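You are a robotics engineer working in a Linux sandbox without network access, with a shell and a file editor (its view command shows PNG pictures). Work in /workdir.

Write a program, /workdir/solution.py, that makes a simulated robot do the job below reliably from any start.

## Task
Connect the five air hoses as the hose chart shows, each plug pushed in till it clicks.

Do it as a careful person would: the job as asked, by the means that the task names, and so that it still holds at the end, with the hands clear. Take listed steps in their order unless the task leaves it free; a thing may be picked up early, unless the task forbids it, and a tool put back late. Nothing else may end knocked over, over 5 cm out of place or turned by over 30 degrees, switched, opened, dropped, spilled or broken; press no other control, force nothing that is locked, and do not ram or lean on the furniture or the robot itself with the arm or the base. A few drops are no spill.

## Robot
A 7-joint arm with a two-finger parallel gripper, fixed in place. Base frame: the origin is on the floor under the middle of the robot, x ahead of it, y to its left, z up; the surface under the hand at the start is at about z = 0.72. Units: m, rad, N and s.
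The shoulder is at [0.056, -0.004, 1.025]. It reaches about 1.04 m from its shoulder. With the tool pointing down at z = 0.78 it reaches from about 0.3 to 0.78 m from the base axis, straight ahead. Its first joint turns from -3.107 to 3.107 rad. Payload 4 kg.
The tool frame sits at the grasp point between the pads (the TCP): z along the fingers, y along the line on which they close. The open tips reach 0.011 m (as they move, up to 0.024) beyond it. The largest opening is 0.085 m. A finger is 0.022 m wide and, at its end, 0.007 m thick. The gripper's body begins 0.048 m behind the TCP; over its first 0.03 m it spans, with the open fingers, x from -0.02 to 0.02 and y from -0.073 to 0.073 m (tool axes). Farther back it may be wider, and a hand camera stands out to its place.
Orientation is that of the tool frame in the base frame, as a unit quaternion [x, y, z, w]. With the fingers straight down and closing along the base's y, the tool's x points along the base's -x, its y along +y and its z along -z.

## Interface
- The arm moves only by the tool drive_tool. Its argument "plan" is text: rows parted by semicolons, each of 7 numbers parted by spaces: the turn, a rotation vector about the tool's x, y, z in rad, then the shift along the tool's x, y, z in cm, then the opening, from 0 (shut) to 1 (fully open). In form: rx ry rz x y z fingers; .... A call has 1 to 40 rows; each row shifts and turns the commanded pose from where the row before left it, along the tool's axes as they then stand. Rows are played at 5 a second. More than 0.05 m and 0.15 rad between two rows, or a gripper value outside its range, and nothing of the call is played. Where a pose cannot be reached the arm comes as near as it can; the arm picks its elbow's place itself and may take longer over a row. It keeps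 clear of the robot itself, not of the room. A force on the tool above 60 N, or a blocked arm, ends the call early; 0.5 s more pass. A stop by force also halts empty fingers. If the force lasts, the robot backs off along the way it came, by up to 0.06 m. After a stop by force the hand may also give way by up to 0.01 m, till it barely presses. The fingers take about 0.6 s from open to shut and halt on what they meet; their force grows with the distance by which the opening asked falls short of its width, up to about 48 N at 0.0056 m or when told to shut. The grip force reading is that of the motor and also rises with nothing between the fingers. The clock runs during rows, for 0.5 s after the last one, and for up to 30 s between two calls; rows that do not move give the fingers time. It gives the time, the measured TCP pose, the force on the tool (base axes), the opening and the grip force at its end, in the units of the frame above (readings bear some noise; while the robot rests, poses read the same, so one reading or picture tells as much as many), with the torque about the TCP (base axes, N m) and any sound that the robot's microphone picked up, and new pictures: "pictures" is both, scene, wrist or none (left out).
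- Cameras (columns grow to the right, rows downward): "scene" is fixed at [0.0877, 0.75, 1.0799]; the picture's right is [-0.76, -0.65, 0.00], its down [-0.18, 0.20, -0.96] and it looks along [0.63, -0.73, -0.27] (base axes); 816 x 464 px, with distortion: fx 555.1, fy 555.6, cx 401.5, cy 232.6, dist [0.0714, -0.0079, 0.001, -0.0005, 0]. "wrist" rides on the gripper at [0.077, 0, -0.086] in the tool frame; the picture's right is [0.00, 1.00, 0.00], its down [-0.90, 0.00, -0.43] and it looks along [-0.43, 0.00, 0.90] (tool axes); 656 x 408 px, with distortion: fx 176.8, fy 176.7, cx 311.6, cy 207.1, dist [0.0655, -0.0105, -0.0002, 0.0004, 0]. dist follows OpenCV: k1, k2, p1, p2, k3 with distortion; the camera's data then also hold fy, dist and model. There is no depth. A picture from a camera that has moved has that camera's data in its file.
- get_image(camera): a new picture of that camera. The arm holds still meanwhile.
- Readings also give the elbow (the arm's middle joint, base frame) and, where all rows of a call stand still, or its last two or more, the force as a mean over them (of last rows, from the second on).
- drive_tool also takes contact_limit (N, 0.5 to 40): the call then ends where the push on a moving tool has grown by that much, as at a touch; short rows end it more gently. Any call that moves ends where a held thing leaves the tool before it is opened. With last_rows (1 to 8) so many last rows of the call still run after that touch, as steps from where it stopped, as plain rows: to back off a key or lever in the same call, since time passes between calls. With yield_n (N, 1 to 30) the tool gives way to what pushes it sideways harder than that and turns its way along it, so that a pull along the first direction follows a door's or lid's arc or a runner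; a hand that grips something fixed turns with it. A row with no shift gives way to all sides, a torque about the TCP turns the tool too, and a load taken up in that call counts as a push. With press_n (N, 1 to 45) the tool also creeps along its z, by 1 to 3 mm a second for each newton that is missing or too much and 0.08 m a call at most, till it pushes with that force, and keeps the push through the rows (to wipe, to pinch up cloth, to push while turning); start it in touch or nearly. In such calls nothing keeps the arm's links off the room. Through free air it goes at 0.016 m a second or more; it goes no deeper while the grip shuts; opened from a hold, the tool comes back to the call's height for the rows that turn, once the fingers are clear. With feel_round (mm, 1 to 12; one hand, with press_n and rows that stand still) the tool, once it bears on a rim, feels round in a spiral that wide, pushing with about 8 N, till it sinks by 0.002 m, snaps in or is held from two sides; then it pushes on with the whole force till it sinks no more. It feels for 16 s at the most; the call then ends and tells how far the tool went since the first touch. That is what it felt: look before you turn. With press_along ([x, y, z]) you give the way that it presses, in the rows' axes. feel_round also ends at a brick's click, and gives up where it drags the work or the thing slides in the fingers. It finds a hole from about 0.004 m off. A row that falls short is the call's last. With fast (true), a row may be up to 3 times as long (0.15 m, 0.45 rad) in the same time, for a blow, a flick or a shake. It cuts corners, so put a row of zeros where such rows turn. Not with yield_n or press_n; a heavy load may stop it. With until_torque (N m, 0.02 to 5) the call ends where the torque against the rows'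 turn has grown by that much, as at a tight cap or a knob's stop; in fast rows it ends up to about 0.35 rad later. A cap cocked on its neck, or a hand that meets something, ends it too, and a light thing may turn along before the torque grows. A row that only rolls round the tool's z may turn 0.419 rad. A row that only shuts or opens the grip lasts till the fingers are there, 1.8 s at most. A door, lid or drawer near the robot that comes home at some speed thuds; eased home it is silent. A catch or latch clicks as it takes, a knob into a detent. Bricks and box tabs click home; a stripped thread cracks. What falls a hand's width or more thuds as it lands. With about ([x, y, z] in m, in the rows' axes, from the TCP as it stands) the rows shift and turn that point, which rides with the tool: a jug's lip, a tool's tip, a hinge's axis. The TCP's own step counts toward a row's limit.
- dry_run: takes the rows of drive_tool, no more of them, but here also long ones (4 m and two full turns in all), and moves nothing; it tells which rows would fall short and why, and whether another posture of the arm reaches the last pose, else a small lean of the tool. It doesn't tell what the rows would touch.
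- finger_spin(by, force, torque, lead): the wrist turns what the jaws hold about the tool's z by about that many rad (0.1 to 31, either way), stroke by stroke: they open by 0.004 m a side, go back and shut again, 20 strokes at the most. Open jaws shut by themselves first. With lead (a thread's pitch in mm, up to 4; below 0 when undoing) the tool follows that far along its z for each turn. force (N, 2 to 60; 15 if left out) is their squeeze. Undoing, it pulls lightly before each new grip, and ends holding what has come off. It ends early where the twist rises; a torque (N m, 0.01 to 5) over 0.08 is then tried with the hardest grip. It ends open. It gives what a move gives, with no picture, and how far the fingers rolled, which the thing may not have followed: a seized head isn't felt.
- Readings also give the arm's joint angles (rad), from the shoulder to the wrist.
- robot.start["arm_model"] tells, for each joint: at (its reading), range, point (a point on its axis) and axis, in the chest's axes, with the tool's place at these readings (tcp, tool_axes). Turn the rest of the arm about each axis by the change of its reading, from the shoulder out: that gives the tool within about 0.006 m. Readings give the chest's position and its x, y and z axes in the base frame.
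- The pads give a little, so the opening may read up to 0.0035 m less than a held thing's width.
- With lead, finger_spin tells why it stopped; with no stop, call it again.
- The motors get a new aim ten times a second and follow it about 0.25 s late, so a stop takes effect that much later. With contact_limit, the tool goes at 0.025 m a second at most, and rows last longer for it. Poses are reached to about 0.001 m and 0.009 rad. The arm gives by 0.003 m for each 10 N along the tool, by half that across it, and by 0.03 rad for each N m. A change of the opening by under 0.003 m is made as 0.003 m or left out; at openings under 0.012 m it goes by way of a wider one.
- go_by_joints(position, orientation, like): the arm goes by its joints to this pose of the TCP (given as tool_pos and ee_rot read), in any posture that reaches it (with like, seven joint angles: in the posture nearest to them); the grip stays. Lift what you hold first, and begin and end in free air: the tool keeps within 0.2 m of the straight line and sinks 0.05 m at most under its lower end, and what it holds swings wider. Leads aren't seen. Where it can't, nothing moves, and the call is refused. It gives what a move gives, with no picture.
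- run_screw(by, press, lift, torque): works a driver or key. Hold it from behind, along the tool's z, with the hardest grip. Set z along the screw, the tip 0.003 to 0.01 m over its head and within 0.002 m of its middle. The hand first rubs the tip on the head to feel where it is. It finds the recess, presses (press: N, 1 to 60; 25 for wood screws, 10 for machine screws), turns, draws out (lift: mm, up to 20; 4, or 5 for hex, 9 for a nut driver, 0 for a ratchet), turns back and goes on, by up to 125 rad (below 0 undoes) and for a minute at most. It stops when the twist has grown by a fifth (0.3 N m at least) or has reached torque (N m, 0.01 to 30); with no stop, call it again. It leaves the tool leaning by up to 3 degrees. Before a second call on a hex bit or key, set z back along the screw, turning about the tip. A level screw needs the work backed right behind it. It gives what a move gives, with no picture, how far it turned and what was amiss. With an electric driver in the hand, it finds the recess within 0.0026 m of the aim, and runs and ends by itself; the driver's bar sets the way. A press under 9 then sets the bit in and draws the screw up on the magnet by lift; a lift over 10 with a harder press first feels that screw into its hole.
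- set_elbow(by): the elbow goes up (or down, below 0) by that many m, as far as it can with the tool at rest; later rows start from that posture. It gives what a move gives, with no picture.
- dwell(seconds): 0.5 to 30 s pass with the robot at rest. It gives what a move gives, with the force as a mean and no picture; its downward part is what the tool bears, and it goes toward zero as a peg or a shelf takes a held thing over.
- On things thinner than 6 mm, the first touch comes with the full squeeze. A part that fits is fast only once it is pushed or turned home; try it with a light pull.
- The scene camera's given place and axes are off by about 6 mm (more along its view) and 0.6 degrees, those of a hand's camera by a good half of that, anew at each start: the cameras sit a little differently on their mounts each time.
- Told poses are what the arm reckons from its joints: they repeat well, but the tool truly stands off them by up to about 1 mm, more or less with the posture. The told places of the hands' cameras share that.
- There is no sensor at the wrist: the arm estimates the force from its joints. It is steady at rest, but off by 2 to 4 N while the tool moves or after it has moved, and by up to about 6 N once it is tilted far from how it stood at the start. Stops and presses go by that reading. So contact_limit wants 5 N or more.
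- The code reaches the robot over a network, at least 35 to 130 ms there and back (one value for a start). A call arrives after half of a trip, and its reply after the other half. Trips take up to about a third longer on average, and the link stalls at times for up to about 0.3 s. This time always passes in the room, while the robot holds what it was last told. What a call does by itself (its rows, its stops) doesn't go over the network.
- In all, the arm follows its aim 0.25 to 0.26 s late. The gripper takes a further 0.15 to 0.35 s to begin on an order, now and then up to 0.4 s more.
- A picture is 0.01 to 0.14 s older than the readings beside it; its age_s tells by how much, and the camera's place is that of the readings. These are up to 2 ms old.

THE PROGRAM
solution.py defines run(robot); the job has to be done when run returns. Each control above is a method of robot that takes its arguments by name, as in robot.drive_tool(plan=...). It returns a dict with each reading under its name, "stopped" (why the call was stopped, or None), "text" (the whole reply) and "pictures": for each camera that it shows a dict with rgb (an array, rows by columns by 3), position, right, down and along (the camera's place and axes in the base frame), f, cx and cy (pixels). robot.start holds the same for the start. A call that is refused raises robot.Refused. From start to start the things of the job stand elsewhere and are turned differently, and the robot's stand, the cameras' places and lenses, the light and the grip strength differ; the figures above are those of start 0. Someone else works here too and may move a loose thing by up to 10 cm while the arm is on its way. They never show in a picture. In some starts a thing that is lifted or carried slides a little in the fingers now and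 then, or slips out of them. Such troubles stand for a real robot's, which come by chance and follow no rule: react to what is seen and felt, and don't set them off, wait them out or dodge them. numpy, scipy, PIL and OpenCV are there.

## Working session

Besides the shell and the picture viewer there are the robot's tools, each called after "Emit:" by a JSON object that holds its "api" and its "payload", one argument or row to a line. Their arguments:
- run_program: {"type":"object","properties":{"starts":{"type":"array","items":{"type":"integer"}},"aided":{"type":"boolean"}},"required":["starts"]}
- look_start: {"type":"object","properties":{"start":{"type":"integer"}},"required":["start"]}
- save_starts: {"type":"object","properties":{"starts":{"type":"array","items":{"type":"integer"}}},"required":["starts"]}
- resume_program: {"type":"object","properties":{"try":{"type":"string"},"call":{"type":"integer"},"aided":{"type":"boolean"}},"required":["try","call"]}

Start 0 reads:
time: 0.0
tool_pos: [0.4585, 0.0435, 1.0813]
ee_rot: [0.001, 1.0, 0.001, 0.001]
contact_force: [0.0, 0.0, 0.0]
ft_torque: [0.0, 0.0, 0.0]
gripper_width: 0.0852
grasp_force: 0.0
joint angles: [-0.744, 0.675, -1.604, 1.475, 0.679, 1.663, 2.347]
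elbow: [0.242, -0.184, 1.357]
chest position: [-0.0, -0.0, 1.0248]
chest axes: [[1.0, 0.0, 0.0], [0.0, 1.0, 0.0], [0.0, 0.0, 1.0]]
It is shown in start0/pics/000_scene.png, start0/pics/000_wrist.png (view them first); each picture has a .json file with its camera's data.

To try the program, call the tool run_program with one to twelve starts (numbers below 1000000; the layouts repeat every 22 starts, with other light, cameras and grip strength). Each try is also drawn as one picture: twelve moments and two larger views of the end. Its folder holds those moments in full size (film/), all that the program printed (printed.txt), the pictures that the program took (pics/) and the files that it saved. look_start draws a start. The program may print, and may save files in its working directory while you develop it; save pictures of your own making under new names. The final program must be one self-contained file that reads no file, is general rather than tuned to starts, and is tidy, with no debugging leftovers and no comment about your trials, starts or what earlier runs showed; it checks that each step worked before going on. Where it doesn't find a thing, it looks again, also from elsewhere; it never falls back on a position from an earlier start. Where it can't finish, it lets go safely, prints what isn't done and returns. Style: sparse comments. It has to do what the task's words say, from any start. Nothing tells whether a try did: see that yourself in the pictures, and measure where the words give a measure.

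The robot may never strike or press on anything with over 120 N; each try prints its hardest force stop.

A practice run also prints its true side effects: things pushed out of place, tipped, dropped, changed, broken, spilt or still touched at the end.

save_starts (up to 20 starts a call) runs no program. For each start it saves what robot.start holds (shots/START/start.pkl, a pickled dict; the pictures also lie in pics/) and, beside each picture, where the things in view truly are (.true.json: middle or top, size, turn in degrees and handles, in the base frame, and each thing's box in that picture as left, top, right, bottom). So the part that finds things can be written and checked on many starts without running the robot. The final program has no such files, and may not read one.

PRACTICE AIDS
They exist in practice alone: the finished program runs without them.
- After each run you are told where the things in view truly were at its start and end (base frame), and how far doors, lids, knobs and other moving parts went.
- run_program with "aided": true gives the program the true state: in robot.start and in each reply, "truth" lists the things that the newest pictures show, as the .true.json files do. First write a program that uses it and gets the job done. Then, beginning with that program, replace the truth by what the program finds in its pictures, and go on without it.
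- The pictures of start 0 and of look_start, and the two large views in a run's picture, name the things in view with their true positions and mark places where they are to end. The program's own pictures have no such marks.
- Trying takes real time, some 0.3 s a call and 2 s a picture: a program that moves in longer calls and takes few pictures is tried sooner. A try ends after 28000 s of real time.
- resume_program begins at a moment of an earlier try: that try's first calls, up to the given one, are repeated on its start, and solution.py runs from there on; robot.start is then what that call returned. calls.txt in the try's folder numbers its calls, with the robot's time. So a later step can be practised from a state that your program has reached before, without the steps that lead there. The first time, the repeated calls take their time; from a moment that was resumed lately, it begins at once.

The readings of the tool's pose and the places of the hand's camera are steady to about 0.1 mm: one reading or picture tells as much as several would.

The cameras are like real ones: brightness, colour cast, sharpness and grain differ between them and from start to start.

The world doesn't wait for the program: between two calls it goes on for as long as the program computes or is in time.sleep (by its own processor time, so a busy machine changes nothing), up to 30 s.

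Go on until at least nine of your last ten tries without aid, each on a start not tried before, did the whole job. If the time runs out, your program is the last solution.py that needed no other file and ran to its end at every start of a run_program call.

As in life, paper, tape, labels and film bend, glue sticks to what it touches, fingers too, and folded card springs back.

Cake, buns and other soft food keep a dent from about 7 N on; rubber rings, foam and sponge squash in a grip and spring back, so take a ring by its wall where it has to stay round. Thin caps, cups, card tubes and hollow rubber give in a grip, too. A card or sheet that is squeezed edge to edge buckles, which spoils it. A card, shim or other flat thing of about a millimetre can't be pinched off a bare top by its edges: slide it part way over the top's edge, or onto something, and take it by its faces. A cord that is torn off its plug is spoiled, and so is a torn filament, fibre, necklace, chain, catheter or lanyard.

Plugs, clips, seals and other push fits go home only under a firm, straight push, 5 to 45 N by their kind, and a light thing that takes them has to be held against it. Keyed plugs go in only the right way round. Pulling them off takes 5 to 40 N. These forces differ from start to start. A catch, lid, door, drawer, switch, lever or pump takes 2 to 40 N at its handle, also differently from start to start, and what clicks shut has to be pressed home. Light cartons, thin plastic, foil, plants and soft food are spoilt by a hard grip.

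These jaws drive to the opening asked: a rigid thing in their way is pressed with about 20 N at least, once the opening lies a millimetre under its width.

```bash
cd /workdir; ls -laR . | head -50; cat start0/pics/*.json; nproc; free -g; python3 -c "import cv2, scipy, numpy; print(cv2.__version__, scipy.__version__, numpy.__version__)"
```

```text
.:
total 16
drwxr-xr-x  4 agent agent 4096 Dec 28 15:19 .
drwxr-xr-x 22 root  root  4096 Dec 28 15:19 ..
drwxr-xr-x  2 agent agent 4096 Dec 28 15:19 pics
drwxr-xr-x  3 agent agent 4096 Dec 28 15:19 start0

./pics:
total 8
drwxr-xr-x 2 agent agent 4096 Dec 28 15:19 .
drwxr-xr-x 4 agent agent 4096 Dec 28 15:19 ..

./start0:
total 12
drwxr-xr-x 3 agent agent 4096 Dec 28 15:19 .
drwxr-xr-x 4 agent agent 4096 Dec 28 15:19 ..
drwxr-xr-x 2 agent agent 4096 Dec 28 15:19 pics

./start0/pics:
total 940
drwxr-xr-x 2 agent agent   4096 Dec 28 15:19 .
drwxr-xr-x 3 agent agent   4096 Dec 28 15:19 ..
-rw-r--r-- 1 agent agent    274 Jan  1  1970 000_scene.json
-rw-r--r-- 1 agent agent 610393 Jan  1  1970 000_scene.png
-rw-r--r-- 1 agent agent    274 Jan  1  1970 000_wrist.json
-rw-r--r-- 1 agent agent 328230 Jan  1  1970 000_wrist.png
{"position": [0.0877, 0.75, 1.0799], "right": [-0.7578, -0.6525, 0.0], "down": [-0.1755, 0.2039, -0.9631], "along": [0.6284, -0.7298, -0.269], "f": 555.1, "cx": 401.5, "cy": 232.6, "fy": 555.6, "dist": [0.0714, -0.0079, 0.001, -0.0005, 0], "model": "radial", "age_s": 0.101}{"position": [0.3818, 0.0431, 1.1673], "right": [0.0004, 1.0, 0.0018], "down": [0.9017, -0.0011, 0.4324], "along": [0.4324, 0.0014, -0.9017], "f": 176.8, "cx": 311.6, "cy": 207.1, "fy": 176.7, "dist": [0.0655, -0.0105, -0.0002, 0.0004, 0], "model": "radial", "age_s": 0.102}2
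               total        used        free      shared  buff/cache   available
Mem:               3           0           3           0           0           3
Swap:              0           0           0
4.12.0 1.16.1 2.3.5
```

View /workdir/start0/pics/000_scene.png

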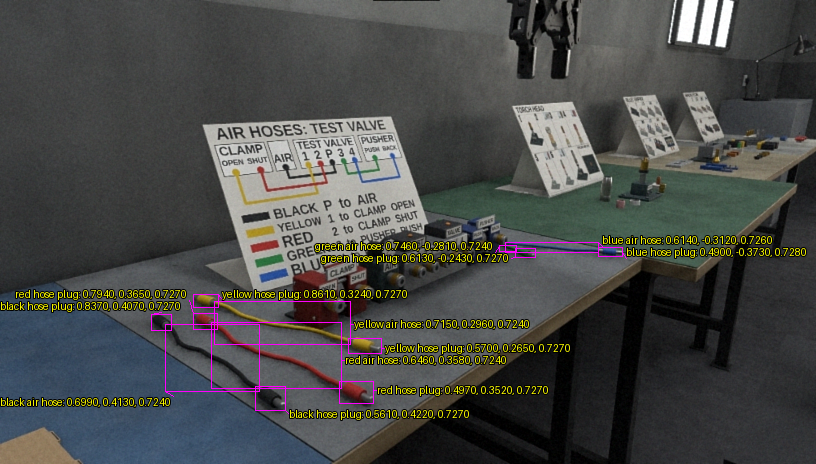

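View /workdir/start0/pics/000_wrist.png

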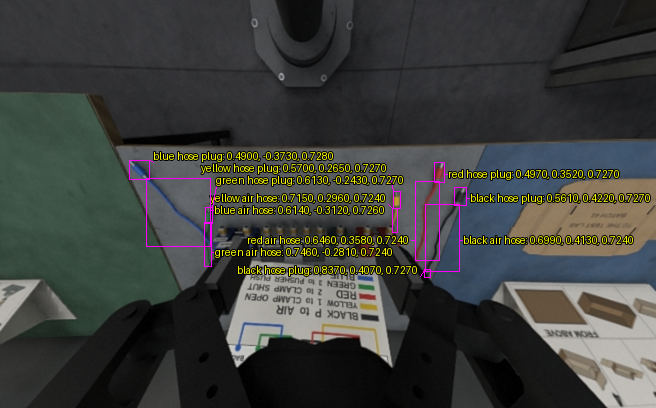

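Emit:
{"api": "save_starts", "payload": {
  "starts": [0,1,2,3,4,5,6,7,8,9,10,11,12,13,14,15,16,17,18,19]
}}

```text
shots/0: start.pkl, pics/000_scene.true.json, pics/000_wrist.true.json
shots/1: start.pkl, pics/000_scene.true.json, pics/000_wrist.true.json
shots/2: start.pkl, pics/000_scene.true.json, pics/000_wrist.true.json
shots/3: start.pkl, pics/000_scene.true.json, pics/000_wrist.true.json
shots/4: start.pkl, pics/000_scene.true.json, pics/000_wrist.true.json
shots/5: start.pkl, pics/000_scene.true.json, pics/000_wrist.true.json
shots/6: start.pkl, pics/000_scene.true.json, pics/000_wrist.true.json
shots/7: start.pkl, pics/000_scene.true.json, pics/000_wrist.true.json
shots/8: start.pkl, pics/000_scene.true.json, pics/000_wrist.true.json
shots/9: start.pkl, pics/000_scene.true.json, pics/000_wrist.true.json
shots/10: start.pkl, pics/000_scene.true.json, pics/000_wrist.true.json
shots/11: start.pkl, pics/000_scene.true.json, pics/000_wrist.true.json
shots/12: start.pkl, pics/000_scene.true.json, pics/000_wrist.true.json
shots/13: start.pkl, pics/000_scene.true.json, pics/000_wrist.true.json
shots/14: start.pkl, pics/000_scene.true.json, pics/000_wrist.true.json
shots/15: start.pkl, pics/000_scene.true.json, pics/000_wrist.true.json
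shots/16: start.pkl, pics/000_scene.true.json, pics/000_wrist.true.json
shots/17: start.pkl, pics/000_scene.true.json, pics/000_wrist.true.json
shots/18: start.pkl, pics/000_scene.true.json, pics/000_wrist.true.json
shots/19: start.pkl, pics/000_scene.true.json, pics/000_wrist.true.json
```

```bash
cd /workdir; ls -R shots/0; cat shots/0/pics/000_scene.true.json; echo; cat shots/0/pics/000_wrist.true.json; python3 -c "
import pickle
d=pickle.load(open('shots/0/start.pkl','rb'))
for k,v in d.items():
    if k=='pictures':
        for c,p in v.items(): print(c,{a:(b if a!='rgb' else b.shape) for a,b in p.items()})
    else: print(k,v)
"
```

```text
shots/0:
pics
start.pkl

shots/0/pics:
000_scene.json
000_scene.png
000_scene.true.json
000_wrist.json
000_wrist.png
000_wrist.true.json
{"time_s": 0.0, "things": [{"name": "black air hose", "centre": [0.699, 0.413, 0.724], "corners": [[0.814, 0.408, 0.727], [0.584, 0.42, 0.727], [0.584, 0.42, 0.727], [0.814, 0.408, 0.727]], "top_z": 0.727, "box": [165, 324, 259, 391]}, {"name": "black hose plug", "centre": [0.561, 0.422, 0.727], "size": [0.015, 0.015, 0.047], "yaw": -93.0, "tilt": 90, "foot_top_z": [0.72, 0.735], "box": [255, 386, 285, 410]}, {"name": "black hose plug", "centre": [0.837, 0.407, 0.727], "size": [0.015, 0.015, 0.047], "yaw": 87.0, "tilt": 90, "foot_top_z": [0.72, 0.735], "box": [151, 314, 171, 330]}, {"name": "yellow air hose", "centre": [0.715, 0.296, 0.724], "corners": [[0.838, 0.32, 0.727], [0.593, 0.27, 0.727], [0.593, 0.27, 0.727], [0.838, 0.32, 0.727]], "top_z": 0.727, "box": [214, 301, 350, 344]}, {"name": "yellow hose plug", "centre": [0.57, 0.265, 0.727], "size": [0.015, 0.015, 0.047], "yaw": -79.0, "tilt": 90, "foot_top_z": [0.72, 0.735], "box": [348, 338, 381, 353]}, {"name": "yellow hose plug", "centre":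 [0.861, 0.324, 0.727], "size": [0.015, 0.015, 0.047], "yaw": 101.0, "tilt": 90, "foot_top_z": [0.72, 0.735], "box": [193, 294, 218, 307]}, {"name": "red air hose", "centre": [0.646, 0.358, 0.724], "corners": [[0.771, 0.364, 0.727], [0.521, 0.353, 0.727], [0.521, 0.353, 0.727], [0.771, 0.364, 0.727]], "top_z": 0.727, "box": [211, 322, 341, 388]}, {"name": "red hose plug", "centre": [0.497, 0.352, 0.727], "size": [0.015, 0.015, 0.047], "yaw": -88.0, "tilt": 90, "foot_top_z": [0.72, 0.735], "box": [339, 381, 373, 403]}, {"name": "red hose plug", "centre": [0.794, 0.365, 0.727], "size": [0.015, 0.015, 0.047], "yaw": 92.0, "tilt": 90, "foot_top_z": [0.72, 0.735], "box": [193, 313, 217, 329]}, {"name": "green air hose", "centre": [0.746, -0.281, 0.724], "corners": [[0.636, -0.25, 0.727], [0.636, -0.25, 0.727], [0.857, -0.312, 0.727], [0.857, -0.312, 0.727]], "top_z": 0.727, "box": [499, 245, 516, 251]}, {"name": "green hose plug", "centre": [0.613, -0.243, 0.727], "size": [0.015, 0.015, 0.047], "yaw": -106.0, "tilt": 90, "foot_top_z": [0.72, 0.735], "box": [515, 248, 535, 257]}, {"name": "blue air hose", "centre": [0.614, -0.312, 0.726], "corners": [[0.716, -0.258, 0.729], [0.511, -0.363, 0.728], [0.511, -0.363, 0.728], [0.716, -0.258, 0.729]], "top_z": 0.729, "box": [505, 242, 598, 252]}, {"name": "blue hose plug", "centre": [0.49, -0.373, 0.728], "size": [0.015, 0.015, 0.047], "yaw": -65.0, "tilt": 90, "foot_top_z": [0.718, 0.737], "box": [598, 247, 622, 256]}]}
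{"time_s": 0.0, "things": [{"name": "black air hose", "centre": [0.699, 0.413, 0.724], "corners": [[0.814, 0.408, 0.727], [0.584, 0.42, 0.727], [0.584, 0.42, 0.727], [0.814, 0.408, 0.727]], "top_z": 0.727, "box": [425, 204, 459, 271]}, {"name": "black hose plug", "centre": [0.561, 0.422, 0.727], "size": [0.015, 0.015, 0.047], "yaw": -93.0, "tilt": 90, "foot_top_z": [0.72, 0.735], "box": [454, 187, 466, 205]}, {"name": "black hose plug", "centre": [0.837, 0.407, 0.727], "size": [0.015, 0.015, 0.047], "yaw": 87.0, "tilt": 90, "foot_top_z": [0.72, 0.735], "box": [424, 269, 430, 277]}, {"name": "yellow air hose", "centre": [0.715, 0.296, 0.724], "corners": [[0.838, 0.32, 0.727], [0.593, 0.27, 0.727], [0.593, 0.27, 0.727], [0.838, 0.32, 0.727]], "top_z": 0.727, "box": [392, 208, 397, 232]}, {"name": "yellow hose plug", "centre": [0.57, 0.265, 0.727], "size": [0.015, 0.015, 0.047], "yaw": -79.0, "tilt": 90, "foot_top_z": [0.72, 0.735], "box": [393, 191, 400, 208]}, {"name": "yellow hose plug", "centre": [0.861, 0.324, 0.727], "size": [0.015, 0.015, 0.047], "yaw": 101.0, "tilt": 90, "foot_top_z": [0.72, 0.735]}, {"name": "red air hose", "centre": [0.646, 0.358, 0.724], "corners": [[0.771, 0.364, 0.727], [0.521, 0.353, 0.727], [0.521, 0.353, 0.727], [0.771, 0.364, 0.727]], "top_z": 0.727, "box": [415, 181, 439, 260]}, {"name": "red hose plug", "centre": [0.497, 0.352, 0.727], "size": [0.015, 0.015, 0.047], "yaw": -88.0, "tilt": 90, "foot_top_z": [0.72, 0.735], "box": [434, 162, 444, 182]}, {"name": "red hose plug", "centre": [0.794, 0.365, 0.727], "size": [0.015, 0.015, 0.047], "yaw": 92.0, "tilt": 90, "foot_top_z": [0.72, 0.735]}, {"name": "green air hose", "centre": [0.746, -0.281, 0.724], "corners": [[0.636, -0.25, 0.727], [0.636, -0.25, 0.727], [0.857, -0.312, 0.727], [0.857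, -0.312, 0.727]], "top_z": 0.727, "box": [204, 222, 211, 266]}, {"name": "green hose plug", "centre": [0.613, -0.243, 0.727], "size": [0.015, 0.015, 0.047], "yaw": -106.0, "tilt": 90, "foot_top_z": [0.72, 0.735], "box": [205, 207, 212, 223]}, {"name": "blue air hose", "centre": [0.614, -0.312, 0.726], "corners": [[0.716, -0.258, 0.729], [0.511, -0.363, 0.728], [0.511, -0.363, 0.728], [0.716, -0.258, 0.729]], "top_z": 0.729, "box": [146, 178, 210, 246]}, {"name": "blue hose plug", "centre": [0.49, -0.373, 0.728], "size": [0.015, 0.015, 0.047], "yaw": -65.0, "tilt": 90, "foot_top_z": [0.718, 0.737], "box": [129, 160, 149, 179]}]}stopped None
text time: 0.0
tool_pos: [0.4585, 0.0435, 1.0813]
ee_rot: [0.001, 1.0, 0.001, 0.001]
contact_force: [0.0, 0.0, 0.0]
ft_torque: [0.0, 0.0, 0.0]
gripper_width: 0.0852
grasp_force: 0.0
joint angles: [-0.744, 0.675, -1.604, 1.475, 0.679, 1.663, 2.347]
elbow: [0.242, -0.184, 1.357]
chest position: [-0.0, -0.0, 1.0248]
chest axes: [[1.0, 0.0, 0.0], [0.0, 1.0, 0.0], [0.0, 0.0, 1.0]]
time 0.0
tool_pos [0.4585, 0.0435, 1.0813]
ee_rot [0.001, 1.0, 0.001, 0.001]
contact_force [0.0, 0.0, 0.0]
ft_torque [0.0, 0.0, 0.0]
gripper_width 0.0852
grasp_force 0.0
joint angles [-0.744, 0.675, -1.604, 1.475, 0.679, 1.663, 2.347]
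elbow [0.242, -0.184, 1.357]
chest position [-0.0, -0.0, 1.0248]
chest axes [[1.0, 0.0, 0.0], [0.0, 1.0, 0.0], [0.0, 0.0, 1.0]]
scene {'position': array([0.0877, 0.75  , 1.0799]), 'right': array([-0.7578, -0.6525,  0.    ]), 'down': array([-0.1755,  0.2039, -0.9631]), 'along': array([ 0.6284, -0.7298, -0.269 ]), 'f': 555.1, 'cx': 401.5, 'cy': 232.6, 'fy': 555.6, 'dist': array([ 0.0714, -0.0079,  0.001 , -0.0005,  0.    ]), 'model': 'radial', 'age_s': 0.101, 'rgb': (464, 816, 3)}
wrist {'position': array([0.3818, 0.0431, 1.1673]), 'right': array([4.0e-04, 1.0e+00, 1.8e-03]), 'down': array([ 0.9017, -0.0011,  0.4324]), 'along': array([ 0.4324,  0.0014, -0.9017]), 'f': 176.8, 'cx': 311.6, 'cy': 207.1, 'fy': 176.7, 'dist': array([ 0.0655, -0.0105, -0.0002,  0.0004,  0.    ]), 'model': 'radial', 'age_s': 0.102, 'rgb': (408, 656, 3)}
arm_model {'at': [-0.74281, 0.67632, -1.60326, 1.47428, 0.67928, 1.66312, 2.34747], 'range': [[-3.05433, 3.05433], [-2.19911, 2.19911], [-3.05433, 3.05433], [0.03491, 2.53073], [-3.05433, 3.05433], [-2.04204, 2.04204], [-3.05433, 3.05433]], 'point': [[0.06, 0.0, -0.1284], [0.0564, -0.004, 0.0], [0.149, -0.0977, 0.1641], [0.2422, -0.1836, 0.3321], [0.3841, -0.0326, 0.356], [0.458, 0.0426, 0.3661], [0.4582, 0.0431, 0.1987]], 'axis': [[0.0, 0.0, 1.0], [0.6764, 0.7366, 0.0], [-0.461, 0.4234, -0.7799], [-0.5961, 0.5034, 0.6256], [-0.6988, -0.7089, -0.0954], [-0.7122, 0.702, 0.0002], [-0.0021, -0.0024, 1.0]], 'slides': [False, False, False, False, False, False, False], 'tcp': [0.4585, 0.0435, 0.0566], 'tool_axes': [[-1.0, 0.0015, -0.0021], [0.0015, 1.0, 0.0024], [0.0021, 0.0024, -1.0]]}
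```

```bash
cd /workdir; mkdir -p v; python3 -c "
import cv2,numpy as np
for n,rng in enumerate([range(0,6),range(6,12),range(12,18)]):
    ims=[cv2.imread(f'shots/{i}/pics/000_scene.png') for i in rng]
    print([i.shape for i in ims])
    ims=[cv2.resize(i,(816,464)) for i in ims]
    cv2.imwrite(f'v/sc{n}.png',np.vstack([np.hstack(ims[k:k+2]) for k in (0,2,4)]))
"
```

```text
[(464, 816, 3), (464, 816, 3), (464, 816, 3), (464, 816, 3), (464, 816, 3), (464, 816, 3)]
[(464, 816, 3), (464, 816, 3), (464, 816, 3), (464, 816, 3), (464, 816, 3), (464, 816, 3)]
[(464, 816, 3), (464, 816, 3), (464, 816, 3), (464, 816, 3), (464, 816, 3), (464, 816, 3)]
```

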